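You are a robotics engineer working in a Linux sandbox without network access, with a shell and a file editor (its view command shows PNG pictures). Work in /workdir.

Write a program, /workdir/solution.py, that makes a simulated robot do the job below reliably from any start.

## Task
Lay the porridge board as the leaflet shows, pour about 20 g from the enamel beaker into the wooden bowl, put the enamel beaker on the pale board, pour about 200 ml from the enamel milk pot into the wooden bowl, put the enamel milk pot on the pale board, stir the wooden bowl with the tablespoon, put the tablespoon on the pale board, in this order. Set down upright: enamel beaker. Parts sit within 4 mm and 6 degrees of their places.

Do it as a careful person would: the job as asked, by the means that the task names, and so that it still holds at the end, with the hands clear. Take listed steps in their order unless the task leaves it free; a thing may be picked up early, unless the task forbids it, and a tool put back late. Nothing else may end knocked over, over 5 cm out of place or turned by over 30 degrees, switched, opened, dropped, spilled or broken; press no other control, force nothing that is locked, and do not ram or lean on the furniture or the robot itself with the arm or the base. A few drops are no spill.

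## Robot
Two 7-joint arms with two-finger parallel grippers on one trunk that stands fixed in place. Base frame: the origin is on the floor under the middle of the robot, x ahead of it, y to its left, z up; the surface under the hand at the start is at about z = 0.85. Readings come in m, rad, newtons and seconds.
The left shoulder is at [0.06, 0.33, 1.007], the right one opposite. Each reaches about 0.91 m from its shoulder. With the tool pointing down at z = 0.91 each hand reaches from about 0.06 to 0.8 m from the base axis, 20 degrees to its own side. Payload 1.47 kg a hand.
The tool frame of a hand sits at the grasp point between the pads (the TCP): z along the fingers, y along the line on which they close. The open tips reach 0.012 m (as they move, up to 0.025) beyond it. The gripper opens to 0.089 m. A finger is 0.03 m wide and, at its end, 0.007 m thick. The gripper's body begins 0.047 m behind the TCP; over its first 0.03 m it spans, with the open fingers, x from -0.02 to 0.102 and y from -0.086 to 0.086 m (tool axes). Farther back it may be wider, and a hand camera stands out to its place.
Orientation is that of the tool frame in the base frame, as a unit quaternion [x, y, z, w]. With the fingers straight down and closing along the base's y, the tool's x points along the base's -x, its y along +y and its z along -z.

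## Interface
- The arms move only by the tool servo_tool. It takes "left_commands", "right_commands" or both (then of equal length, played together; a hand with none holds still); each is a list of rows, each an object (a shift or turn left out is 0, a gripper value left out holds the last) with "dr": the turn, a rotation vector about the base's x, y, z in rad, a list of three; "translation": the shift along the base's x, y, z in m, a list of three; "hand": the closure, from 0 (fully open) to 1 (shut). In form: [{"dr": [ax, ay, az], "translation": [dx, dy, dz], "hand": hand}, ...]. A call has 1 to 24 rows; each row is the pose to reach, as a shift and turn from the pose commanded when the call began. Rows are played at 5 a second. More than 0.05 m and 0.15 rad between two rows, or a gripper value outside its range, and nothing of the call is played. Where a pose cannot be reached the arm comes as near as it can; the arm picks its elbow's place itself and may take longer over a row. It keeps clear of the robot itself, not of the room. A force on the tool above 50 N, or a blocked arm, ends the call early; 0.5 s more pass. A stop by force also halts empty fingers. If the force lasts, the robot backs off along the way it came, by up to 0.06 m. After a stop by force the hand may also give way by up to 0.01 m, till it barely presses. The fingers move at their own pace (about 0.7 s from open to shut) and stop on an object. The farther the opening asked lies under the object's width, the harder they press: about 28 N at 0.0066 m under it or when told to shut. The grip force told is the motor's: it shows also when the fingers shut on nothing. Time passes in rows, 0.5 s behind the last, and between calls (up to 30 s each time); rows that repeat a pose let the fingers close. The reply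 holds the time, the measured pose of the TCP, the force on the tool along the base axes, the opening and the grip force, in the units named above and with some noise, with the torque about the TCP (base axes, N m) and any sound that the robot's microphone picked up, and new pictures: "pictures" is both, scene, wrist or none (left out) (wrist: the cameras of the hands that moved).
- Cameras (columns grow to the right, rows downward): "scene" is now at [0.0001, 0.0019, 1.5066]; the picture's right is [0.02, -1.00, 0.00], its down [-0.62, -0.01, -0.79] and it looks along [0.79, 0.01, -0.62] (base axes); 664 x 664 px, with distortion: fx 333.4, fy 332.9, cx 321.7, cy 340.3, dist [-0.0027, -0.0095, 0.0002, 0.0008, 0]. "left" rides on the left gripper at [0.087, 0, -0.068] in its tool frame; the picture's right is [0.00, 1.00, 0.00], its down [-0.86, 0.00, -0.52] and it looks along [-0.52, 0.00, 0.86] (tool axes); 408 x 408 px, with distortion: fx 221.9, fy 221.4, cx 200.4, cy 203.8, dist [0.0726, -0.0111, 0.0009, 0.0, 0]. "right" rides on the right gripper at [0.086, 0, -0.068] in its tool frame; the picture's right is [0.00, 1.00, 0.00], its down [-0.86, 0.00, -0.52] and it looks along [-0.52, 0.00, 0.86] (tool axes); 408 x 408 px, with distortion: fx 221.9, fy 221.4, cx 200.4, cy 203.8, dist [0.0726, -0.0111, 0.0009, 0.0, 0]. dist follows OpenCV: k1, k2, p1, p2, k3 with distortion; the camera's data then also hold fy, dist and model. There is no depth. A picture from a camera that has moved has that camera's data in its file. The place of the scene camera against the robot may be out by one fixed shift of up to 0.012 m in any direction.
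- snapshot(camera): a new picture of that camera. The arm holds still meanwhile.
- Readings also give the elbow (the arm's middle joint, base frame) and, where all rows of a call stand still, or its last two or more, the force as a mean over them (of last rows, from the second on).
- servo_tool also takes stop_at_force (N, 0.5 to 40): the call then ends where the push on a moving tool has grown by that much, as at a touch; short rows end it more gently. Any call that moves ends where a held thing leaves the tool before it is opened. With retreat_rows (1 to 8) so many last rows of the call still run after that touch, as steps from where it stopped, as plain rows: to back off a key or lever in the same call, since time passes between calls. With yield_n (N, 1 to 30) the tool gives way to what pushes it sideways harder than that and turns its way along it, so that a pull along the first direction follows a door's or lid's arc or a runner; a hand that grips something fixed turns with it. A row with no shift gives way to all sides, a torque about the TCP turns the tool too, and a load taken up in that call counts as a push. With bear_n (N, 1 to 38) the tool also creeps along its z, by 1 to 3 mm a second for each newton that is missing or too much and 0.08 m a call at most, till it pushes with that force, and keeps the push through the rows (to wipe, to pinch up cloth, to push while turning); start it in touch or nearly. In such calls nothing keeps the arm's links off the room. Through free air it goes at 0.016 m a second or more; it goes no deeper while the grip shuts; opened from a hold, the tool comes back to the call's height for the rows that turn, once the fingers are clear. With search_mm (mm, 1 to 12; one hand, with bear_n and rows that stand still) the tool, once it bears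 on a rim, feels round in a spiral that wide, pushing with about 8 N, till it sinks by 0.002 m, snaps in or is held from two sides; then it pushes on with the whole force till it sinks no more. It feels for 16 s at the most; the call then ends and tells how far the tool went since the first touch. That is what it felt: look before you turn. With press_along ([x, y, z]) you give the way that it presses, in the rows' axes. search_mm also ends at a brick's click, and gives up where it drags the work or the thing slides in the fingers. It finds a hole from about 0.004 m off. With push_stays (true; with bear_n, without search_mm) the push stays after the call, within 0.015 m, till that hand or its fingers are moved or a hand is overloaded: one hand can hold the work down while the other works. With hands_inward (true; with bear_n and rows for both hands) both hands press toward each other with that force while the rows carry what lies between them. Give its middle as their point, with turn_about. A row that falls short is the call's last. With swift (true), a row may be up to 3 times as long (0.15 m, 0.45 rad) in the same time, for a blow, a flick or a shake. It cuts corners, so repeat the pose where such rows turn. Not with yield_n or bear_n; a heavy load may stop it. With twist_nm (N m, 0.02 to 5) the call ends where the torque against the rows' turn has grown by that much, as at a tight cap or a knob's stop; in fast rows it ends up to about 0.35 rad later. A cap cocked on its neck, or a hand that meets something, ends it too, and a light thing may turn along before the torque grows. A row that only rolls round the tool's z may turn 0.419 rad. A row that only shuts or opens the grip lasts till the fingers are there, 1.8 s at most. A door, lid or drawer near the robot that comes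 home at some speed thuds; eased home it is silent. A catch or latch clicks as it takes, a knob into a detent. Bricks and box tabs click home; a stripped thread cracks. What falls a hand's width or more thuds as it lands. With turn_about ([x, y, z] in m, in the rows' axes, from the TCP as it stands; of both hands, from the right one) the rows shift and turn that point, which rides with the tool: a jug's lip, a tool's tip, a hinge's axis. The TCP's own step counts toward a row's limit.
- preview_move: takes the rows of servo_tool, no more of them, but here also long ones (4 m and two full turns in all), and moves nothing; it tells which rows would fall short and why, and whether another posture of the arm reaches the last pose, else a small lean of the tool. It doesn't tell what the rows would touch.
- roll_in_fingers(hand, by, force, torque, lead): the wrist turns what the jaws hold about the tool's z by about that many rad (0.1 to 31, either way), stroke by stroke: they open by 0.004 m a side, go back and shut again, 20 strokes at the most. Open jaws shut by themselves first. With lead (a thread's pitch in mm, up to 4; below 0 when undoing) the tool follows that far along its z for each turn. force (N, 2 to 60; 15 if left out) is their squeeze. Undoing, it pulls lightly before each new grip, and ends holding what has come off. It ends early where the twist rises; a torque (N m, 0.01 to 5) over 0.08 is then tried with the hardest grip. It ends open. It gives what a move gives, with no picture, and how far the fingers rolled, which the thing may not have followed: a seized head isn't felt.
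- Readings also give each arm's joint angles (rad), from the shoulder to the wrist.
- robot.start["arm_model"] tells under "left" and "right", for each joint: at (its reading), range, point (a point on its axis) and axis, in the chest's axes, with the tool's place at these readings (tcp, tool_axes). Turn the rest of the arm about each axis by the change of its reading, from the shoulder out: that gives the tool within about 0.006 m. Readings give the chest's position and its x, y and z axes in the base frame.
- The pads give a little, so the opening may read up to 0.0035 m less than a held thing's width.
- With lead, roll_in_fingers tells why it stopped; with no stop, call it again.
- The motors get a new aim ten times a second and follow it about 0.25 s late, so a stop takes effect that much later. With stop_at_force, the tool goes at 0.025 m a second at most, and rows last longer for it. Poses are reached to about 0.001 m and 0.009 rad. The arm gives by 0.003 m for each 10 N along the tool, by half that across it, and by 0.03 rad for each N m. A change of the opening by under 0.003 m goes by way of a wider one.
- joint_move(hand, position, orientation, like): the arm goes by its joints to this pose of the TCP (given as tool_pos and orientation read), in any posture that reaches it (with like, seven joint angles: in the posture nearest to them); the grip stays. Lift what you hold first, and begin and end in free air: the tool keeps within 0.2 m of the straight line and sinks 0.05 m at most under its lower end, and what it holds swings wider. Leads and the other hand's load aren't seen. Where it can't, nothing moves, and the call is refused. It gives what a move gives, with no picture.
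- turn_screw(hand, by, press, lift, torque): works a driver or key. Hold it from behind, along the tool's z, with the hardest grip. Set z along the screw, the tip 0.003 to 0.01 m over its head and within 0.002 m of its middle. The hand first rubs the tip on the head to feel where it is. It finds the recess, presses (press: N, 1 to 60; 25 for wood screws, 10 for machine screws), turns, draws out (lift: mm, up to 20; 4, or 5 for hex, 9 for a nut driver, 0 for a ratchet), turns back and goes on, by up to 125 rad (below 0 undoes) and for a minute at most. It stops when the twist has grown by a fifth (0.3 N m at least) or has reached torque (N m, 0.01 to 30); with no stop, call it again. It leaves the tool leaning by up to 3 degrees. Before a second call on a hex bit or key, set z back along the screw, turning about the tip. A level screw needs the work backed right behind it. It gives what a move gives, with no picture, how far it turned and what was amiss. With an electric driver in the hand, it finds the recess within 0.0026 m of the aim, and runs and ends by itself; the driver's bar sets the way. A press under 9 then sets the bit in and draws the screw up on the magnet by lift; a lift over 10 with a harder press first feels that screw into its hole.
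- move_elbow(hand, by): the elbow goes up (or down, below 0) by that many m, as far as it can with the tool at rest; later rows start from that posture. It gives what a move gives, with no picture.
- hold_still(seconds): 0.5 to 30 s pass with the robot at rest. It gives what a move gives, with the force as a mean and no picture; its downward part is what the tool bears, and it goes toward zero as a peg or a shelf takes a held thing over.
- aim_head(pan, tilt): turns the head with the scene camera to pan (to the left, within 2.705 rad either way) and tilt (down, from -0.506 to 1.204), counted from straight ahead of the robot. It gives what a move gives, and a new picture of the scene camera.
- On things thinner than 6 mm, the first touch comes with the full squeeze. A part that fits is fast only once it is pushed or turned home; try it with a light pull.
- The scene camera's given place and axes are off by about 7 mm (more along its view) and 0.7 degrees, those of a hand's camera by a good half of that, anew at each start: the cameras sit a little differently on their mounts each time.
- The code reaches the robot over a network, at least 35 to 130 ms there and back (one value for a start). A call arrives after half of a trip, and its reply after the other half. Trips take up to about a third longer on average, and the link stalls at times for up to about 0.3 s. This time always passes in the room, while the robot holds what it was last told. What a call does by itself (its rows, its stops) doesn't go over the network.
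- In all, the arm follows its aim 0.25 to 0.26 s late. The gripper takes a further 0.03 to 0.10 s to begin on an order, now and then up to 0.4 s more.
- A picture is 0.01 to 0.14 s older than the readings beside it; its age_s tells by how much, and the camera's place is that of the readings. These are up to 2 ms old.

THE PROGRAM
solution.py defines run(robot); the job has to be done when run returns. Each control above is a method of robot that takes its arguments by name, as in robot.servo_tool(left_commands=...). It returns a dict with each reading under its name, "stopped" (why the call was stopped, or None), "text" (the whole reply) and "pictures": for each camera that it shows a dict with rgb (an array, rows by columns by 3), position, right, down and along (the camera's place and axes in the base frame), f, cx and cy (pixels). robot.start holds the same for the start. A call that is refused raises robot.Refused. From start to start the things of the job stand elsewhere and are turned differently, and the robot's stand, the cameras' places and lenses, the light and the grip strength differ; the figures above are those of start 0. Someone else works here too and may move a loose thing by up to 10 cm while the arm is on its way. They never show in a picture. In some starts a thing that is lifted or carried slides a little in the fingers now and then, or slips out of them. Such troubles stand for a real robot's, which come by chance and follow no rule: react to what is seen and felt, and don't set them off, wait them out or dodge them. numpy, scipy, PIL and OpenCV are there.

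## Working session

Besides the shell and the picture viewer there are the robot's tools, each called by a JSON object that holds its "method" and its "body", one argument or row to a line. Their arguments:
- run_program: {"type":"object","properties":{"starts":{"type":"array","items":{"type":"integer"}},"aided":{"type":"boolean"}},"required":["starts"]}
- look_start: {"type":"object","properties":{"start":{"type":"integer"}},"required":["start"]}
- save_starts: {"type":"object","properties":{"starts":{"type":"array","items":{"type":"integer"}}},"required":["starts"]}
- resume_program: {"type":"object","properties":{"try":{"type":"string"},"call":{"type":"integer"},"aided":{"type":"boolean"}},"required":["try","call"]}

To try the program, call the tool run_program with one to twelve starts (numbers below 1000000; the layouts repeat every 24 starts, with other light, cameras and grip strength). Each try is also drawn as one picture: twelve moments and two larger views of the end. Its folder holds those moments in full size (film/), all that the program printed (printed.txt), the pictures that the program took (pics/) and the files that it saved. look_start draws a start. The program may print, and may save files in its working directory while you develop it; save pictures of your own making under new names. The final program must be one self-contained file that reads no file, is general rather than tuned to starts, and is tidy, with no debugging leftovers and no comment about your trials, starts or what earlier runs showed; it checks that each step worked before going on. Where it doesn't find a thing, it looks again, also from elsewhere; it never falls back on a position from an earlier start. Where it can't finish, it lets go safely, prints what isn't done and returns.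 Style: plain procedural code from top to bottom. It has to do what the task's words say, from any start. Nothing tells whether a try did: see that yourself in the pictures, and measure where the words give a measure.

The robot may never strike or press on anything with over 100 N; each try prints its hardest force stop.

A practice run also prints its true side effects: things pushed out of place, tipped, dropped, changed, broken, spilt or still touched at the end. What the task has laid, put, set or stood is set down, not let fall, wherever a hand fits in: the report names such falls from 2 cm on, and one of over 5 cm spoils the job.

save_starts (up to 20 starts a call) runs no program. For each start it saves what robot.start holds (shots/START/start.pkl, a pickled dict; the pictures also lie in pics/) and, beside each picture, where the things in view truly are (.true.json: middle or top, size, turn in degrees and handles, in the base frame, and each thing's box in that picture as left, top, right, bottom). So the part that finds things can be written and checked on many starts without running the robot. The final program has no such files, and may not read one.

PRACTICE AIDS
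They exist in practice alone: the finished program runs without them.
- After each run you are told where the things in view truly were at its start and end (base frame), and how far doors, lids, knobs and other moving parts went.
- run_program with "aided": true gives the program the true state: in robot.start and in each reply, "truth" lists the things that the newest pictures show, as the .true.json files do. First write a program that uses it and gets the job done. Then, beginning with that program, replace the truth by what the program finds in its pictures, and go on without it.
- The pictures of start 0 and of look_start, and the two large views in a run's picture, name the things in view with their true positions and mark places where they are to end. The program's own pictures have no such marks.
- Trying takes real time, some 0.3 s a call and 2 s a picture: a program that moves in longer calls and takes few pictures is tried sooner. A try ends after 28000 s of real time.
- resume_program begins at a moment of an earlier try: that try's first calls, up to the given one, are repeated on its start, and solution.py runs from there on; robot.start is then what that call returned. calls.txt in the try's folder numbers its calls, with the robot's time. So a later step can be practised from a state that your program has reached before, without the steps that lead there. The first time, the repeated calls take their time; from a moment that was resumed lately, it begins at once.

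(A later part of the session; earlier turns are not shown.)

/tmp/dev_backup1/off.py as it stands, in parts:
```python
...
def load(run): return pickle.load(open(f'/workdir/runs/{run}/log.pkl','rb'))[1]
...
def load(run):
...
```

```bash
cd /workdir; for k in 8 16; do echo "#### $k"; grep "beaker weighs\|lot at\|weighed\|flakes poured\|milk at\|tipped\|dipped" runs/015_start$k/printed.txt | cut -c1-130; done
```

```text
#### 8
[219 782|1289] beaker weighs 104.84927916120579
[223 785|1307]    lot at 100.0 seen 0.08 [104.8493   0.0828   1.    ] [0.6901 0.1119 0.3468]
[225 787|1319]    lot at 100.5 seen 0.11 [104.8493   0.1929   1.    ] [0.6901 0.1758 0.3472]
[227 789|1330]    lot at 101.0 seen 0.20 [104.8493   0.3939   1.    ] [0.6901 0.2657 0.3481]
[229 791|1342]    lot at 101.5 seen 0.38 [104.8493   0.778    1.    ] [0.6901 0.4185 0.3498]
[231 793|1355]    lot at 102.0 seen 0.68 [104.8493   1.4568   1.    ] [0.6901 0.6765 0.3527]
[233 795|1365]    lot at 102.0 seen -0.00 [104.8493   1.4568   1.    ] [0.6901 0.6787 0.3527]
[235 797|1378]    lot at 102.5 seen 0.70 [104.8493   2.1558   1.    ] [0.6901 0.9333 0.3556]
[237 800|1390]    lot at 102.5 seen 2.64 [104.8493   4.8001   1.    ] [0.6901 1.9591 0.3666]
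[239 802|1401]    lot at 101.8 seen 3.62 [104.8493   8.4163   1.    ] [0.6901 3.3275 0.3811]
[241 804|1410]    lot at 101.1 seen 0.93 [104.8493   9.3503   1.    ] [0.6901 3.657  0.3848]
[243 806|1419]    lot at 101.1 seen 1.22 [104.8493  10.5709   1.    ] [0.6901 4.0972 0.3895]
[244 837|1447]    weighed 98.9 [104.9408   7.3437   0.7307] [0.6832 2.2385 0.264 ]
[246 839|1456]    lot at 101.1 seen 0.01 [104.9408   7.351    0.7307] [0.6832 2.2412 0.2641]
[248 841|1463]    lot at 101.6 seen -0.00 [104.9408   7.351    0.7307] [0.6832 2.2419 0.2641]
[250 843|1471]    lot at 102.1 seen 0.02 [104.9408   7.3657   0.7307] [0.6832 2.2468 0.2642]
[252 845|1478]    lot at 102.6 seen -0.00 [104.9408   7.3657   0.7307] [0.6832 2.2474 0.2642]
[254 847|1486]    lot at 103.1 seen 0.03 [104.9408   7.3844   0.7307] [0.6832 2.2535 0.2644]
[256 849|1494]    lot at 103.6 seen 1.27 [104.9408   8.3118   0.7307] [0.6832 2.5472 0.2715]
[258 851|1504]    lot at 103.6 seen 0.52 [104.9408   8.6889   0.7307] [0.6832 2.6657 0.2743]
[260 853|1515]    lot at 104.1 seen 0.46 [104.9408   9.0265   0.7307] [0.6832 2.7732 0.2768]
[262 856|1525]    lot at 104.6 seen 1.68 [104.9408  10.2528   0.7307] [0.6832 3.1945 0.2858]
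[264 858|1536]    lot at 104.6 seen 0.01 [104.9408  10.261    0.7307] [0.6832 3.1976 0.2858]
[266 860|1546]    lot at 105.1 seen 0.01 [104.9408  10.2692   0.7307] [0.6832 3.2008 0.2859]
[268 862|1558]    lot at 105.6 seen 2.16 [104.9408  11.8511   0.7307] [0.6832 3.7709 0.297 ]
[269 892|1601]    weighed 98.9 [104.9296   7.9482   0.4851] [0.6831 2.2303 0.2272]
[271 894|1614]    lot at 104.9 seen 0.18 [104.9296   8.0355   0.4851] [0.6831 2.2605 0.2284]
[273 897|1624]    lot at 105.4 seen 0.32 [104.9296   8.1926   0.4851] [0.6831 2.3159 0.2305]
[275 899|1634]    lot at 105.9 seen 0.26 [104.9296   8.3196   0.4851] [0.6831 2.3613 0.2322]
[277 901|1644]    lot at 106.4 seen 0.01 [104.9296   8.3254   0.4851] [0.6831 2.3639 0.2323]
[279 903|1655]    lot at 106.9 seen 0.63 [104.9296   8.6313   0.4851] [0.6831 2.478  0.2363]
[281 905|1664]    lot at 106.9 seen 0.04 [104.9296   8.6511   0.4851] [0.6831 2.4858 0.2366]
[283 907|1676]    lot at 107.4 seen 1.14 [104.9296   9.2042   0.4851] [0.6831 2.7069 0.2437]
[285 909|1687]    lot at 107.4 seen 1.20 [104.9296   9.7884   0.4851] [0.6831 2.9508 0.251 ]
[287 911|1697]    lot at 107.4 seen 0.05 [104.9296   9.8125   0.4851] [0.6831 2.961  0.2513]
[289 914|1708]    lot at 107.9 seen 0.33 [104.9296   9.9735   0.4851] [0.6831 3.0274 0.2533]
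[291 916|1720]    lot at 108.4 seen 1.45 [104.9296  10.6793   0.4851] [0.6831 3.3412 0.2617]
[293 918|1732]    lot at 108.4 seen 1.15 [104.9296  11.2389   0.4851] [0.6831 3.5954 0.2683]
[294 948|1776]    weighed 91.7 [104.9495  12.5137   0.557 ] [0.6817 2.2127 0.2155]
[296 950|1787]    lot at 108.4 seen 0.05 [104.9495  12.543    0.557 ] [0.6817 2.2209 0.2159]
[298 952|1798]    lot at 108.9 seen 0.08 [104.9495  12.586    0.557 ] [0.6817 2.2327 0.2164]
[300 955|1808]    lot at 109.4 seen 0.27 [104.9495  12.7343   0.557 ] [0.6817 2.2731 0.2183]
[302 957|1817]    lot at 109.9 seen 1.08 [104.9495  13.3359   0.557 ] [0.6817 2.4528 0.2256]
[304 959|1826]    lot at 109.9 seen 2.93 [104.9495  14.9705   0.557 ] [0.6817 3.0388 0.2443]
[305 990|1852]    weighed 89.7 [104.9522  15.1269   0.5654] [0.6806 2.0801 0.213 ]
[306 1020|1879]    weighed 87.7 [104.9662  15.9156   0.608 ] [0.6802 1.7148 0.2033]
[307 1051|1910]    weighed 87.7 [104.9727  16.2878   0.6281] [0.6801 1.512  0.1986]
[308 1081|1946]    weighed 88.7 [104.9727  16.2878   0.6281] [0.68   1.3802 0.1958]
[310 1083|1953]    lot at 109.2 seen 0.50 [104.9727  16.6048   0.6281] [0.68   1.4398 0.1996]
[311 1114|1991]    weighed 83.6 [104.9909  17.5238   0.6839] [0.6799 1.3302 0.1968]
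[312 1144|2032]    weighed 90.7 [104.9805  16.997    0.6519] [0.6799 1.2498 0.1948]
[313 1175|2073]    weighed 90.7 [104.9729  16.6143   0.6287] [0.6798 1.188  0.1934]
[315 1176|2080]    lot at 109.2 seen 0.39 [104.9729  16.8594   0.6287] [0.6798 1.2333 0.1964]
[317 1178|2085]    lot at 109.2 seen 0.07 [104.9729  16.9004   0.6287] [0.6798 1.2417 0.1969]
[318 1208|2124]    weighed 90.7 [104.9648  16.5367   0.6033] [0.6798 1.1819 0.1951]
[320 1210|2130]    lot at 109.7 seen 0.08 [104.9648  16.5872   0.6033] [0.6798 1.1923 0.1957]
[322 1212|2136]    lot at 110.2 seen 0.03 [104.9648  16.6055   0.6033] [0.6798 1.1968 0.196 ]
[324 1213|2143]    lot at 110.7 seen 0.02 [104.9648  16.6154   0.6033] [0.6798 1.1999 0.1961]
[326 1215|2148]    lot at 111.2 seen -0.00 [104.9648  16.6154   0.6033] [0.6798 1.2011 0.1961]
[328 1217|2154]    lot at 111.7 seen 0.02 [104.9648  16.6257   0.6033] [0.6798 1.2042 0.1962]
[330 1218|2159]    lot at 112.2 seen -0.00 [104.9648  16.6257   0.6033] [0.6798 1.2055 0.1962]
[332 1220|2166]    lot at 112.7 seen 0.02 [104.9648  16.6383   0.6033] [0.6798 1.209  0.1964]
[334 1222|2172]    lot at 113.2 seen 0.03 [104.9648  16.6573   0.6033] [0.6798 1.2137 0.1966]
[336 1224|2178]    lot at 113.7 seen 0.09 [104.9648  16.7086   0.6033] [0.6798 1.2244 0.1973]
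[338 1225|2184]    lot at 114.2 seen -0.00 [104.9648  16.7086   0.6033] [0.6798 1.2257 0.1973]
[340 1227|2190]    lot at 114.7 seen -0.00 [104.9648  16.7086   0.6033] [0.6798 1.2269 0.1973]
[342 1229|2195]    lot at 115.2 seen 0.08 [104.9648  16.7559   0.6033] [0.6798 1.237  0.1979]
[344 1230|2201]    lot at 115.7 seen 0.12 [104.9648  16.8299   0.6033] [0.6798 1.2525 0.1988]
[346 1232|2208]    lot at 116.2 seen 0.61 [104.9648  17.1977   0.6033] [0.6798 1.3356 0.2033]
[347 1263|2241]    weighed 82.6 [104.9862  18.0435   0.6733] [0.6797 1.2546 0.1998]
[348 1293|2277]    weighed 87.7 [104.9837  17.942    0.6649] [0.6796 1.1924 0.1971]
[349 1324|2318]    weighed 85.6 [104.9881  18.1167   0.6793] [0.6795 1.1429 0.1951]
[350 1354|2357]    weighed 93.8 [104.9688  17.3548   0.6163] [0.6795 1.1024 0.1935]
[351 1385|2396]    weighed 83.6 [104.9789  17.7556   0.6495] [0.6795 1.0687 0.1922]
[352 1416|2434]    weighed 83.6 [104.9873  18.0855   0.6767] [0.6794 1.0402 0.1912]
[354 1417|2440]    lot at 116.2 seen 0.04 [104.9873  18.1106   0.6767] [0.6794 1.0456 0.1915]
[356 1419|2445]    lot at 116.7 seen -0.00 [104.9873  18.1106   0.6767] [0.6794 1.047  0.1915]
[358 1420|2451]    lot at 117.2 seen -0.00 [104.9873  18.1106   0.6767] [0.6794 1.0484 0.1915]
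[360 1422|2458]    lot at 117.7 seen 0.19 [104.9873  18.2381   0.6767] [0.6794 1.0712 0.1929]
[361 1453|2501]    weighed 84.6 [104.9924  18.4338   0.6938] [0.6794 1.0423 0.1917]
[363 1454|2508]    lot at 118.2 seen -0.00 [104.9924  18.4338   0.6938] [0.6794 1.0438 0.1917]
[365 1456|2514]    lot at 118.7 seen -0.00 [104.9924  18.4338   0.6938] [0.6794 1.0452 0.1917]
[367 1458|2522]    lot at 119.2 seen -0.00 [104.9924  18.4338   0.6938] [0.6794 1.0466 0.1917]
[369 1460|2529]    lot at 119.7 seen -0.00 [104.9924  18.4338   0.6938] [0.6794 1.0481 0.1917]
[371 1461|2537]    lot at 120.2 seen -0.00 [104.9924  18.4338   0.6938] [0.6794 1.0495 0.1917]
[373 1463|2545]    lot at 120.7 seen -0.00 [104.9924  18.4338   0.6938] [0.6794 1.0509 0.1917]
[374 1494|2585]    weighed 80.5 [105.0056  18.9531   0.7378] [0.6794 1.0249 0.1907]
[376 1495|2591]    lot at 121.2 seen -0.00 [105.0056  18.9531   0.7378] [0.6794 1.0264 0.1907]
[378 1497|2597]    lot at 121.7 seen -0.00 [105.0056  18.9531   0.7378] [0.6794 1.0278 0.1907]
[380 1499|2601]    lot at 122.2 seen -0.00 [105.0056  18.9531   0.7378] [0.6794 1.0293 0.1907]
[382 1500|2606]    lot at 122.7 seen -0.00 [105.0056  18.9531   0.7378] [0.6794 1.0308 0.1907]
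[384 1502|2610]    lot at 123.2 seen -0.00 [105.0056  18.9531   0.7378] [0.6794 1.0322 0.1907]
[386 1504|2614]    lot at 123.7 seen -0.00 [105.0056  18.9531   0.7378] [0.6794 1.0337 0.1907]
[388 1506|2617]    lot at 124.2 seen -0.00 [105.0056  18.9531   0.7378] [0.6794 1.0351 0.1907]
[390 1507|2622]    lot at 124.7 seen -0.00 [105.0056  18.9531   0.7378] [0.6794 1.0366 0.1907]
[392 1509|2626]    lot at 125.2 seen -0.00 [105.0056  18.9531   0.7378] [0.6794 1.038  0.1907]
[394 1511|2630]    lot at 125.7 seen -0.00 [105.0056  18.9531   0.7378] [0.6794 1.0394 0.1907]
[394 1511|2630] flakes poured [105.0056  18.9531   0.7378] [0.6794 1.0394 0.1907]
[436 1632|2912]    tipped 77.0 | err mm [ -5.4 -16.8  -7.7] yaw 135/124 tilt 76.9/77
[438 1654|2997] milk at 77.0 full 492.4 lack 45.0
[441 1657|3042]    tipped 82.62474515800203 | err mm [ -5.4 -15.9  -6.7] yaw 135/124 tilt 81.9/82
[443 1680|3100] milk at 82.6 full 492.4 lack 14.4
[446 1684|3146]    tipped 84.4268603465851 | err mm [ -6.1 -17.3  -6.2] yaw 135/123 tilt 84.2/84
[448 1706|3201] milk at 84.4 full 492.4 lack 2.2
[514 1820|3482] dipped 0.0 | err mm [  2.    3.4 -46.9] yaw 45/45 tilt 62.0/63
#### 16
[189 716|1256] beaker weighs 106.08708315130335
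[193 719|1278]    lot at 100.0 seen 1.06 [106.0871   1.0604   1.    ] [0.6901 0.5581 0.351 ]
[195 721|1292]    lot at 100.0 seen 1.48 [106.0871   2.5434   1.    ] [0.6901 1.1149 0.3573]
[197 724|1303]    lot at 100.0 seen 0.19 [106.0871   2.7312   1.    ] [0.6901 1.1781 0.358 ]
[199 726|1315]    lot at 100.5 seen 0.87 [106.0871   3.6035   1.    ] [0.6901 1.4845 0.3617]
[201 728|1328]    lot at 100.5 seen 1.50 [106.0871   5.101    1.    ] [0.6901 2.0296 0.3678]
[203 730|1339]    lot at 100.5 seen 5.25 [106.0871  10.3532   1.    ] [0.6901 4.0957 0.3887]
[204 761|1387]    weighed 100.9 [106.1903   6.7177   0.7069] [0.6832 2.2382 0.2731]
[206 763|1398]    lot at 99.8 seen 0.03 [106.1903   6.737    0.7069] [0.6832 2.2444 0.2733]
[208 765|1408]    lot at 100.3 seen 1.11 [106.1903   7.5197   0.7069] [0.6832 2.493  0.2793]
[210 767|1416]    lot at 100.3 seen 0.34 [106.1903   7.7601   0.7069] [0.6832 2.5691 0.2811]
[212 769|1425]    lot at 100.8 seen 1.02 [106.1903   8.4795   0.7069] [0.6832 2.8102 0.2865]
[214 771|1432]    lot at 100.8 seen 0.26 [106.1903   8.6624   0.7069] [0.6832 2.8713 0.2879]
[216 774|1440]    lot at 101.3 seen 0.12 [106.1903   8.7468   0.7069] [0.6832 2.8997 0.2885]
[218 776|1447]    lot at 101.8 seen -0.00 [106.1903   8.7468   0.7069] [0.6832 2.9002 0.2885]
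[220 778|1455]    lot at 102.3 seen 0.43 [106.1903   9.0482   0.7069] [0.6832 3.0029 0.2907]
[222 780|1462]    lot at 102.8 seen 0.25 [106.1903   9.2278   0.7069] [0.6832 3.0646 0.292 ]
[224 782|1470]    lot at 103.3 seen 1.96 [106.1903  10.6153   0.7069] [0.6832 3.5824 0.3019]
[226 784|1478]    lot at 102.6 seen 2.20 [106.1903  12.1716   0.7069] [0.6832 4.1876 0.3127]
[227 815|1511]    weighed 95.8 [106.1846  10.8733   0.6287] [0.683  2.3003 0.2307]
[229 817|1523]    lot at 101.9 seen 1.04 [106.1846  11.5244   0.6287] [0.683  2.4836 0.2374]
[231 820|1534]    lot at 101.9 seen 0.65 [106.1846  11.9319   0.6287] [0.683  2.6005 0.2414]
[233 822|1544]    lot at 101.9 seen 0.76 [106.1846  12.4127   0.6287] [0.683  2.7442 0.2461]
[235 824|1555]    lot at 101.9 seen 0.65 [106.1846  12.824    0.6287] [0.683  2.8704 0.2501]
[237 826|1566]    lot at 101.9 seen 1.35 [106.1846  13.6732   0.6287] [0.683  3.15   0.2581]
[238 857|1614]    weighed 96.8 [106.15    11.1285   0.4786] [0.6822 2.1066 0.218 ]
[240 859|1625]    lot at 101.9 seen 0.12 [106.15    11.188    0.4786] [0.6822 2.1254 0.2189]
[242 861|1635]    lot at 102.4 seen 0.47 [106.15    11.4109   0.4786] [0.6822 2.1974 0.222 ]
[244 863|1645]    lot at 102.9 seen 0.86 [106.15    11.8207   0.4786] [0.6822 2.3398 0.2278]
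[246 865|1657]    lot at 102.9 seen 0.81 [106.15    12.2072   0.4786] [0.6822 2.4798 0.233 ]
[248 867|1667]    lot at 102.9 seen 0.95 [106.15    12.6614   0.4786] [0.6822 2.653  0.239 ]
[250 870|1679]    lot at 102.9 seen 0.35 [106.15    12.8287   0.4786] [0.6822 2.7166 0.2412]
[252 872|1688]    lot at 103.4 seen 0.11 [106.15    12.8819   0.4786] [0.6822 2.7372 0.2419]
[254 874|1698]    lot at 103.9 seen 0.09 [106.15    12.9272   0.4786] [0.6822 2.7548 0.2425]
[256 876|1709]    lot at 104.4 seen 0.59 [106.15    13.2083   0.4786] [0.6822 2.8663 0.2461]
[257 907|1757]    weighed 104.0 [106.0432   7.2687   0.1187] [0.6813 2.0291 0.2133]
[259 909|1769]    lot at 104.9 seen 0.21 [106.0432   7.2939   0.1187] [0.6813 2.0604 0.2148]
[261 911|1780]    lot at 105.4 seen 0.55 [106.0432   7.3587   0.1187] [0.6813 2.1446 0.2186]
[263 913|1792]    lot at 105.9 seen 1.27 [106.0432   7.5093   0.1187] [0.6813 2.3624 0.2272]
[265 916|1805]    lot at 105.9 seen 1.05 [106.0432   7.6339   0.1187] [0.6813 2.5496 0.234 ]
[267 918|1815]    lot at 105.9 seen 1.01 [106.0432   7.7539   0.1187] [0.6813 2.7376 0.2404]
[269 920|1824]    lot at 105.9 seen 0.91 [106.0432   7.8624   0.1187] [0.6813 2.9133 0.246 ]
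[271 922|1832]    lot at 105.9 seen 0.68 [106.0432   7.9435   0.1187] [0.6813 3.0472 0.2502]
[273 924|1838]    lot at 105.9 seen 0.11 [106.0432   7.9565   0.1187] [0.6813 3.0687 0.2508]
[275 926|1843]    lot at 106.4 seen 0.08 [106.0432   7.9654   0.1187] [0.6813 3.0837 0.2513]
[277 929|1849]    lot at 106.9 seen 0.56 [106.0432   8.0323   0.1187] [0.6813 3.1969 0.2546]
[279 931|1855]    lot at 107.4 seen 0.06 [106.0432   8.0399   0.1187] [0.6813 3.21   0.255 ]
[281 933|1862]    lot at 107.9 seen 2.16 [106.0432   8.2966   0.1187] [0.6813 3.6921 0.2674]
[283 935|1867]    lot at 107.2 seen 0.37 [106.0432   8.3407   0.1187] [0.6813 3.7718 0.2695]
[285 937|1873]    lot at 107.7 seen 1.30 [106.0432   8.4945   0.1187] [0.6813 4.0653 0.2766]
[287 939|1879]    lot at 107.7 seen 0.06 [106.0432   8.5015   0.1187] [0.6813 4.0786 0.2769]
[289 942|1887]    lot at 108.2 seen 1.72 [106.0432   8.7054   0.1187] [0.6813 4.4869 0.2861]
[291 944|1894]    lot at 108.2 seen 0.77 [106.0432   8.7967   0.1187] [0.6813 4.6695 0.2901]
[292 974|1929]    weighed 92.8 [106.0848  12.2352   0.2864] [0.6795 2.374  0.2137]
[294 976|1937]    lot at 108.2 seen 0.63 [106.0848  12.4157   0.2864] [0.6795 2.4627 0.2181]
[296 979|1947]    lot at 108.2 seen 1.03 [106.0848  12.7115   0.2864] [0.6795 2.6213 0.2251]
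[298 981|1957]    lot at 108.2 seen 0.58 [106.0848  12.8774   0.2864] [0.6795 2.712  0.2289]
[300 983|1965]    lot at 108.7 seen 0.23 [106.0848  12.9446   0.2864] [0.6795 2.7491 0.2304]
[302 985|1974]    lot at 109.2 seen 1.26 [106.0848  13.3054   0.2864] [0.6795 2.9679 0.2385]
[303 1016|2015]    weighed 91.7 [106.0905  13.8822   0.3168] [0.6792 2.0514 0.21  ]
[305 1018|2024]    lot at 109.2 seen 0.50 [106.0905  14.0413   0.3168] [0.6792 2.1183 0.2135]
[307 1020|2031]    lot at 109.7 seen 0.12 [106.0905  14.0779   0.3168] [0.6792 2.1341 0.2143]
[309 1022|2038]    lot at 110.2 seen 0.11 [106.0905  14.1114   0.3168] [0.6792 2.1487 0.2151]
[311 1024|2046]    lot at 110.7 seen 0.13 [106.0905  14.1519   0.3168] [0.6792 2.1664 0.216 ]
[313 1027|2056]    lot at 111.2 seen 2.15 [106.0905  14.8345   0.3168] [0.6792 2.535  0.2304]
[314 1057|2099]    weighed 91.7 [106.0887  14.6046   0.3039] [0.6791 1.9058 0.2102]
[316 1059|2108]    lot at 110.5 seen 2.80 [106.0887  15.4546   0.3039] [0.6791 2.3945 0.2293]
[317 1090|2149]    weighed 83.6 [106.1058  18.5642   0.4825] [0.679  1.8492 0.212 ]
[318 1121|2188]    weighed 86.6 [106.1073  18.8388   0.4983] [0.679  1.5865 0.2048]
[319 1151|2229]    weighed 83.6 [106.112   19.7038   0.548 ] [0.679  1.427  0.2009]
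[320 1182|2268]    weighed 88.7 [106.1096  19.27     0.5231] [0.679  1.3183 0.1985]
[321 1212|2310]    weighed 81.5 [106.1143  20.1173   0.5718] [0.679  1.2388 0.1968]
[322 1243|2350]    weighed 88.7 [106.1122  19.7459   0.5504] [0.679  1.1777 0.1955]
[323 1274|2395]    weighed 89.7 [106.11    19.3405   0.5271] [0.679  1.1292 0.1946]
[324 1304|2433]    weighed 81.5 [106.1131  19.9062   0.5596] [0.679  1.0897 0.1938]
[325 1335|2475]    weighed 86.6 [106.1129  19.8632   0.5572] [0.679  1.0568 0.1932]
[326 1365|2519]    weighed 85.6 [106.1132  19.9187   0.5604] [0.679  1.0289 0.1927]
[326 1365|2519] flakes poured [106.1132  19.9187   0.5604] [0.679  1.0289 0.1927]
[368 1492|2815]    tipped 77.0 | err mm [0.8 1.7 0.3] yaw 169/169 tilt 76.7/74
[370 1514|2900] milk at 77.0 full 492.4 lack 61.3
[373 1517|2947]    tipped 83.0 | err mm [1.5 1.3 1.1] yaw 167/167 tilt 82.6/79
[375 1540|3004] milk at 83.0 full 492.4 lack 21.6
[378 1543|3043]    tipped 85.69406218144749 | err mm [0.5 1.3 0.9] yaw 166/166 tilt 85.8/83
[380 1566|3100] milk at 85.7 full 492.4 lack 3.2
[481 1744|3481] dipped 0.0 | err mm [ -1.2   1.5 -47.7] yaw -90/-89 tilt 69.5/70
```

```bash
cd /workdir; cat > /tmp/w1.py <<'E'
import pickle,sys,numpy as np
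np.set_printoptions(precision=1,suppress=True,linewidth=200)
for run in sys.argv[1:]:
    L=pickle.load(open(f'/workdir/runs/{run}/log.pkl','rb'))[0]
    H=[(n,r) for n,c,r in L if c=='hold_still']
    prev={n:r['time'] for n,c,r in L}
    ts=[r['time'] for n,c,r in L]; dur={L[i][0]:ts[i]-ts[i-1] for i in range(1,len(L))}
    H=[(n,r) for n,r in H if dur[n]>29]
    Rr=np.array([r['right_mean force'] for n,r in H])/-.00981; Ll=np.array([r['left_mean force'] for n,r in H])/-.00981
    print(run,len(H),'right mean',Rr.mean(0),'sd',Rr.std(0,ddof=1),'lag1',[round(np.corrcoef(Rr[1:,k],Rr[:-1,k])[0,1],2) for k in range(3)])
    print('  left first14 mean',Ll[:14].mean(0),'sd',Ll[:14].std(0,ddof=1),' later xy mean',Ll[14:-2,:2].mean(0),'sd',Ll[14:-2,:2].std(0,ddof=1))
    print('  left z',Ll[:,2])
    S=np.array([r['right_wrist_force'] for n,c,r in L[60:] if c=='hold_still'])/.00981; print('  single sd',S.std(0))
E
python3 /tmp/w1.py 015_start2 015_start8 015_start13 015_start16; for k in 2 13; do echo "#### $k"; grep "beaker weighs\|lot at\|weighed\|flakes poured\|milk at\|tipped\|dipped" runs/015_start$k/printed.txt | awk '/lot at/{printf "%s:%s ",$5,$7; next} /weighed/{printf "W%s ",$4; next} {print ""; print}' | cut -c1-1500; done
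```

```text
015_start2 51 right mean [-0.2 -0.2  0.8] sd [2.9 3.2 2.9] lag1 [np.float64(-0.11), np.float64(-0.15), np.float64(-0.26)]
  left first14 mean [ -0.1  -0.4 106.6] sd [3.  2.8 1.9]  later xy mean [-0.8 -0.8] sd [3.1 2.6]
  left z [107.  104.  105.  108.1 108.1 107.  108.1 108.1 101.9 106.  108.1 107.  106.  108.1 100.9  92.8  97.9  94.8  92.8  87.7  90.7  92.8  88.7  90.7  85.6  83.6  92.8  82.6  87.7  90.7  90.7  94.8  92.8
  93.8  90.7  96.8  89.7  88.7  87.7  84.6  87.7  86.6  94.8  83.6  86.6  84.6  85.6  87.7  84.6 489.3 492.4]
  single sd [50.1 51.1 51. ]
015_start8 35 right mean [-0.   0.3  0.1] sd [2.8 2.9 3. ] lag1 [np.float64(-0.05), np.float64(-0.15), np.float64(-0.21)]
  left first14 mean [ -1.8  -1.5 104.8] sd [2.4 3.9 2.8]  later xy mean [ 0.8 -0.9] sd [2.8 2.9]
  left z [103.   98.9 105.  106.  108.1 101.9 104.  107.  109.1 103.  108.1 105.  103.  106.   98.9  98.9  91.7  89.7  87.7  87.7  88.7  83.6  90.7  90.7  90.7  82.6  87.7  85.6  93.8  83.6  83.6  84.6  80.5
 492.4 492.4]
  single sd [46.4 48.3 56.7]
015_start13 53 right mean [-0.3 -0.3  0.2] sd [3.1 3.  3.1] lag1 [np.float64(0.0), np.float64(0.2), np.float64(0.21)]
  left first14 mean [ -0.5   0.7 106.5] sd [2.5 3.5 2.5]  later xy mean [ 0.4 -0.4] sd [3.3 3.1]
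  left z [104.  110.1 106.  106.  108.1 104.  106.  106.  109.1 107.  101.9 111.1 106.  105.   98.9  97.9  96.8  86.6  92.8  93.8  84.6  88.7  87.7  85.6  87.7  89.7  89.7  84.6  91.7  89.7  91.7  89.7  85.6
  90.7  88.7  83.6  86.6  91.7  89.7  91.7  85.6  87.7  88.7  87.7  87.7  88.7  88.7  89.7  83.6  86.6  81.5 488.3 493.4]
  single sd [44.5 49.9 52.3]
015_start16 33 right mean [ 0.4 -0.6  0.5] sd [3.1 2.6 2.3] lag1 [np.float64(-0.3), np.float64(0.15), np.float64(-0.3)]
  left first14 mean [ -1.7   1.1 106.1] sd [2.7 3.1 2.8]  later xy mean [-0.2 -0.5] sd [2.9 2.3]
  left z [105.  107.  108.1 110.1 109.1 105.  105.  106.  105.  109.1 100.9 101.9 109.1 104.  100.9  95.8  96.8 104.   92.8  91.7  91.7  83.6  86.6  83.6  88.7  81.5  88.7  89.7  81.5  86.6  85.6 495.4 489.3]
  single sd [59.  53.1 44.4]
#### 2

[173 670|1184] beaker weighs 106.59676714722588
100.0:1.76 100.0:0.10 100.5:-0.00 101.0:0.80 101.0:4.70 100.3:0.13 100.8:1.68 100.8:3.88 W100.9 100.1:1.60 100.1:0.17 100.6:0.59 101.1:0.06 101.6:0.96 101.6:1.44 101.6:0.06 102.1:0.05 102.6:0.10 103.1:0.08 103.6:0.03 104.1:0.08 104.6:0.01 105.1:0.30 105.6:1.71 W92.8 105.6:0.94 W97.9 105.6:0.97 105.6:0.13 106.1:1.79 106.1:1.28 W94.8 106.1:0.07 106.6:0.13 107.1:0.11 107.6:0.10 108.1:0.10 108.6:0.97 108.6:0.27 109.1:2.51 W92.8 108.4:2.30 W87.7 W90.7 W92.8 107.7:0.04 108.2:0.20 108.7:0.25 W88.7 W90.7 109.2:0.11 109.7:0.10 110.2:0.02 110.7:0.08 111.2:0.26 W85.6 W83.6 W92.8 W82.6 W87.7 W90.7 111.7:0.58 W90.7 W94.8 111.0:0.03 W92.8 111.5:0.34 W93.8 111.5:0.40 W90.7 111.5:0.11 112.0:0.06 W96.8 112.5:0.21 113.0:0.42 113.0:0.17 113.5:0.12 114.0:0.17 W89.7 114.5:0.12 W88.7 115.0:0.07 W87.7 W84.6 W87.7 115.5:0.05 116.0:0.13 W86.6 116.5:0.05 117.0:0.19 W94.8 117.0:-0.00 117.5:0.14 W83.6 118.0:0.24 W86.6 118.0:0.20 W84.6 118.0:0.09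 118.5:0.03 W85.6 119.0:-0.00 119.5:0.14 120.0:0.11 W87.7 120.5:0.09 121.0:0.10 W84.6 121.5:-0.00 122.0:-0.00 122.5:-0.00 123.0:-0.00 123.5:-0.00 124.0:-0.00 124.5:-0.00 125.0:-0.00 125.5:-0.00 126.0:-0.00 
[376 1899|3281] flakes poured [106.6858  19.6466   0.5819] [0.6813 1.0479 0.1853]

[421 2024|3561]    tipped 77.0 | err mm [ 1.   2.  -3.7] yaw 176/167 tilt 76.9/77

[423 2046|3631] milk at 77.0 full 490.8 lack 46.5

[426 2049|3676]    tipped 82.815876656473 | err mm [-0.   1.9 -3.7] yaw 171/163 tilt 82.5/82

[428 2072|3749] milk at 82.8 full 490.8 lack 10.8

[431 2075|3790]    tipped 84.17201834862387 | err mm [-0.6  2.5 -3.8] yaw 170/162 tilt 83.8/83

[433 2097|3851] milk at 84.2 full 490.8 lack 3.7

[499 2207|4149] dipped 0.0 | err mm [ -0.8   0.  -50.4] yaw 45/44 tilt 61.7/62
#### 13

[332 938|1586] beaker weighs 106.45114314839086
100.0:0.15 100.5:0.01 101.0:0.15 101.5:0.13 102.0:0.09 102.5:0.75 102.5:0.47 103.0:0.04 103.5:1.05 103.5:3.54 102.8:0.46 103.3:2.20 102.6:0.67 102.6:0.39 103.1:0.01 103.6:1.43 W98.9 103.6:0.96 103.6:0.78 103.6:1.44 103.6:0.19 104.1:0.96 W97.9 104.1:0.07 104.6:0.99 104.6:1.13 104.6:0.50 105.1:0.86 105.1:1.72 W96.8 105.1:0.65 105.1:0.04 105.6:0.10 106.1:0.24 106.6:0.68 106.6:0.16 107.1:0.59 107.6:0.51 108.1:1.17 W86.6 W92.8 108.1:0.05 108.6:0.49 W93.8 108.6:0.87 108.6:0.42 W84.6 W88.7 W87.7 W85.6 W87.7 W89.7 W89.7 W84.6 W91.7 109.1:0.04 109.6:0.09 110.1:0.19 W89.7 110.1:0.24 W91.7 110.1:0.07 110.6:0.05 W89.7 111.1:0.01 111.6:0.07 112.1:0.09 W85.6 112.6:0.17 112.6:0.20 W90.7 112.6:0.05 W88.7 113.1:0.10 113.6:0.13 W83.6 114.1:-0.00 114.6:0.03 115.1:0.21 W86.6 115.1:0.08 115.6:0.11 W91.7 116.1:0.09 116.6:0.23 W89.7 116.6:0.18 W91.7 116.6:0.12 W85.6 117.1:0.08 117.6:0.18 W87.7 117.6:0.03 118.1:0.04 W88.7 118.6:-0.00 119.1:0.11 119.6:0.05 W87.7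 120.1:0.07 120.6:1.84 W87.7 W88.7 W88.7 W89.7 W83.6 W86.6 119.9:-0.00 120.4:-0.00 W81.5 
[519 2224|3703] flakes poured [106.5281  20.0711   0.6105] [0.6791 1.0246 0.1799]

[561 2348|3976]    tipped 77.0 | err mm [ 2.1 -0.7 -2.5] yaw 117/120 tilt 77.0/77

[563 2370|4055] milk at 77.0 full 490.8 lack 41.4

[566 2374|4101]    tipped 82.17877166156984 | err mm [ 1.7 -1.2 -2.3] yaw 118/120 tilt 81.8/81

[568 2396|4186] milk at 82.2 full 490.8 lack 6.8

[571 2399|4233]    tipped 83.0252293577982 | err mm [ 1.6 -0.1 -1.6] yaw 118/120 tilt 82.9/82

[573 2422|4288] milk at 83.0 full 490.8 lack 4.7

[639 2542|4538] dipped 0.0 | err mm [ -3.4   2.1 -47.3] yaw 30/32 tilt 62.3/62
```

View /workdir/runs/015_start8/film.png

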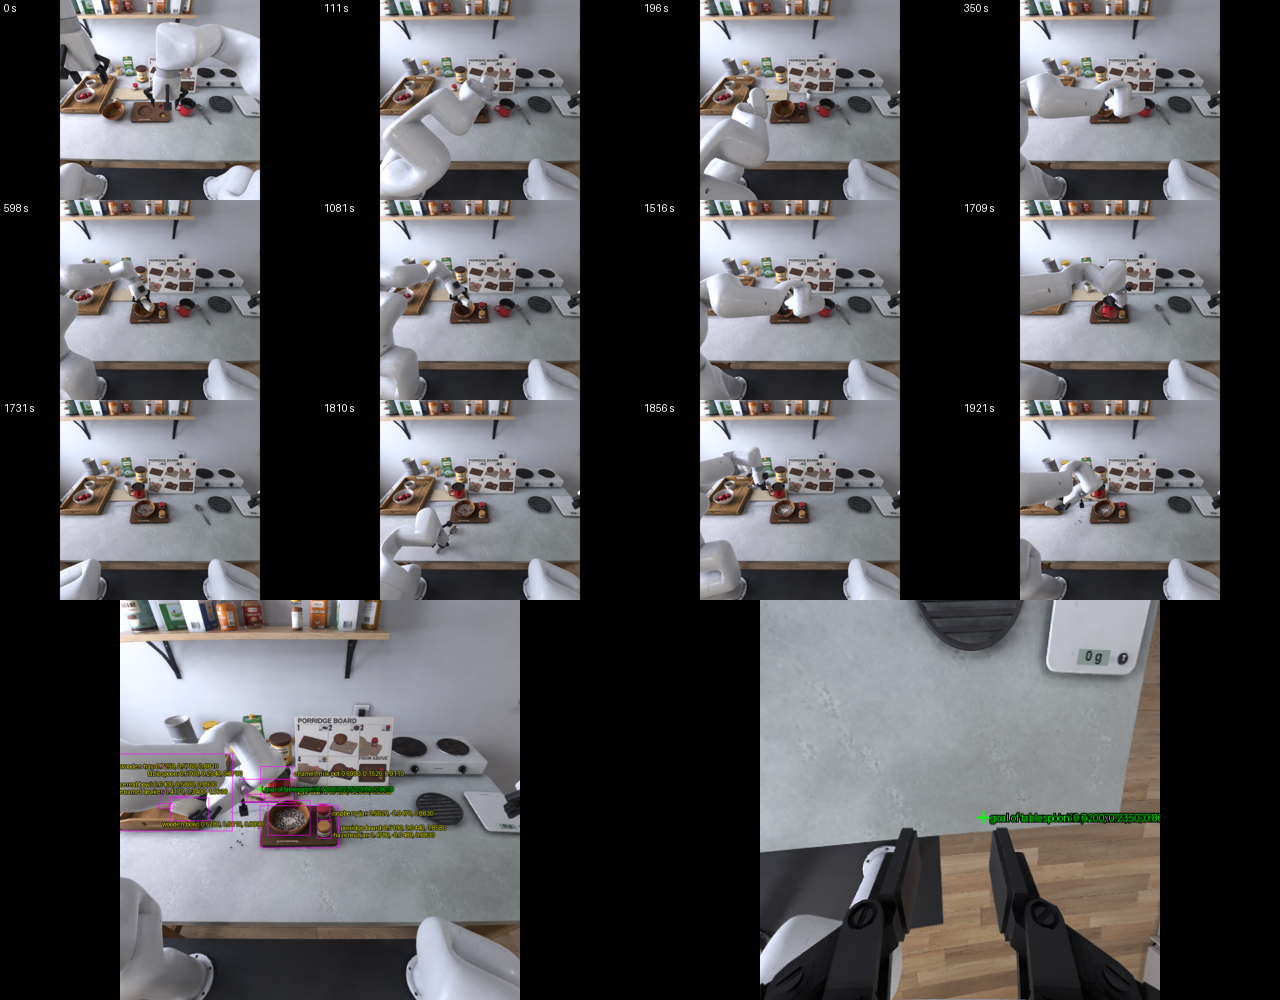

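```bash
cd /workdir; cat > /tmp/v4.py <<'E'
import pickle,sys,cv2,numpy as np
run=sys.argv[1]; P=pickle.load(open(f'/workdir/runs/{run}/log.pkl','rb'))[1]
if len(sys.argv)==2:
    print([(i,p['tag'].split()[1][:6],p['cam'][0]) for i,p in enumerate(P)]); sys.exit()
idx=eval(sys.argv[2]); n=int(sys.argv[3]) if len(sys.argv)>3 else 4; S=int(sys.argv[4]) if len(sys.argv)>4 else 408
ims=[]
for i in idx:
    im=cv2.imdecode(P[i]['rgb'],1)[...,::-1]
    if P[i]['cam']=='scene': im=im[130:480,130:480]
    im=cv2.resize(np.ascontiguousarray(im),(S,S),interpolation=cv2.INTER_AREA if S<400 else cv2.INTER_CUBIC); cv2.putText(im,f"{i} {P[i]['tag']}",(4,14),0,0.45,(0,255,255),1); ims.append(im)
ims+=[ims[0]*0]*(-len(ims)%n)
cv2.imwrite('/tmp/m0.png',np.vstack([np.hstack(ims[i:i+n]) for i in range(0,len(ims),n)]))
E
grep -n "picture" runs/015_start8/printed.txt | awk '{print $4,$5,$6,$7}' | sed -n '66,230p' | awk '{if($4!=p)printf "%s:%s ",$1,$4; p=$4}'; echo; grep -A12 "flakes poured" runs/015_start8/printed.txt | cut -c1-200 | head -5;  grep "hold \|width" runs/015_start8/printed.txt | tail -42 | head -30 | cut -c1-160
```

```text
64:keep_track 65:check_hold 66:keep_track 67:check_hold 68:look 71:keep_track 73:look 76:grasp 77:note_looks 78:check_hold 79:keep_track 80:check_hold 81:keep_track 82:floor_pattern 160:check_hold 161:keep_track 162:check_hold 163:keep_track 164:look 165:keep_track 167:look 170:grasp 171:note_looks 172:check_hold 173:keep_track 174:check_hold 175:keep_track 176:pour_milk 179:check_hold 180:keep_track 181:check_hold 182:keep_track 183:look 184:keep_track 186:look 189:grasp 190:note_looks 191:check_hold 192:keep_track 193:check_hold 194:keep_track 196:look 199:grasp 200:note_looks 201:check_hold 202:keep_track 203:check_hold 204:keep_track 205:check_hold 210:keep_track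 211:check_hold 212:keep_track 213:look 217:keep_track 218:main 219:keep_track 220:look 223:grasp 224:note_looks 225:check_hold 226:main 
[394 1511|2630] flakes poured [105.0056  18.9531   0.7378] [0.6794 1.0394 0.1907]
[396 1516|2642]    picture 160 left 396 check_hold
[396 1516|2642] hold enamel beaker best 0.0 0.0000 0.83 still 0.83
[396 1516|2642]    width 0.0546 | err mm [-4.8 -5.2 -0.3] yaw 60/-105 tilt 0.1/11
[396 1516|2642] STEP put the enamel beaker on the pale board
[167 296|569] hold hazelnut jar best 0.0 0.0000 0.74 still 0.74
[167 296|569]    width 0.0476 | err mm [-1.1 -0.8  0.5] yaw -59/149 tilt 0.3/0
[170 298|578] hold hazelnut jar best 0.0 0.0000 0.76 still 0.76
[170 298|578]    width 0.0476 | err mm [-1.1 -1.1  0. ] yaw -59/149 tilt 0.2/1
[200 345|661] hold enamel beaker best 0.0 0.0000 0.92 still 0.92
[200 345|661]    width 0.0548 | err mm [-0.1 -0.   0.4] yaw -0/-168 tilt 0.1/1
[203 350|691] hold enamel beaker best 1.5 0.0000 0.84 still 0.84
[203 350|691]    width 0.0548 | err mm [0.6 0.1 0.8] yaw 60/-108 tilt 0.1/1
[396 1516|2642] hold enamel beaker best 0.0 0.0000 0.83 still 0.83
[396 1516|2642]    width 0.0546 | err mm [-4.8 -5.2 -0.3] yaw 60/-105 tilt 0.1/11
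[399 1521|2656] hold enamel beaker best -3.0 0.0000 0.82 still 0.80
[399 1521|2656]    width 0.0546 | err mm [-6.9 -3.2  0. ] yaw 30/-135 tilt 0.2/11
[426 1560|2727] hold enamel milk pot best 13.5 0.0112 0.65 still 0.53
[426 1560|2727]    width 0.0089 | err mm [  4.8 -11.2 -15.2] yaw 97/102 tilt 14.7/6
[429 1564|2740] hold enamel milk pot best 4.5 0.0000 0.55 still 0.52
[429 1564|2740]    width 0.0089 | err mm [  8.8  -2.4 -16.5] yaw 133/139 tilt 0.6/12
[450 1709|3214] hold enamel milk pot best 1.5 0.0000 0.54 still 0.54
[450 1709|3214]    width 0.0089 | err mm [  8.5  -2.5 -16.7] yaw 133/139 tilt 0.2/12
[453 1714|3235] hold enamel milk pot best 1.5 0.0000 0.67 still 0.67
[453 1714|3235]    width 0.0089 | err mm [  7.6  -3.6 -16.4] yaw 120/126 tilt 0.1/12
[480 1767|3357] hold tablespoon best 0.0 0.0000 0.69 still 0.69
[480 1767|3357]    width 0.0165 | err mm [ 0.  -1.1 -0.8] yaw 17/18 tilt 0.0/1
[484 1775|3375] hold tablespoon best 0.0 0.0013 0.55 still 0.55
[484 1775|3375]    width 0.0165 | err mm [-0.6 -0.6 -0.2] yaw -30/-29 tilt 0.5/0
[508 1809|3438] hold tablespoon best 0.0 0.0000 0.59 still 0.59
[508 1809|3438]    width 0.0171 | err mm [-1.6  0.5  0.1] yaw -28/-28 tilt 0.3/1
[511 1816|3452] hold tablespoon best 1.5 0.0000 0.43 still 0.43
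[511 1816|3452]    width 0.0171 | err mm [0.3 0.4 2. ] yaw 44/45 tilt 61.9/63
[516 1825|3564] hold tablespoon best 1.5 0.0000 0.44 still 0.44
[516 1825|3564]    width 0.0171 | err mm [0.5 0.  1.8] yaw 45/45 tilt 62.3/63
```

```bash
cd /workdir; python3 /tmp/v4.py 015_start8 "[77,80,82,130,159,160,171,172,174,176,179,226]"
```

```text
(no output)
```

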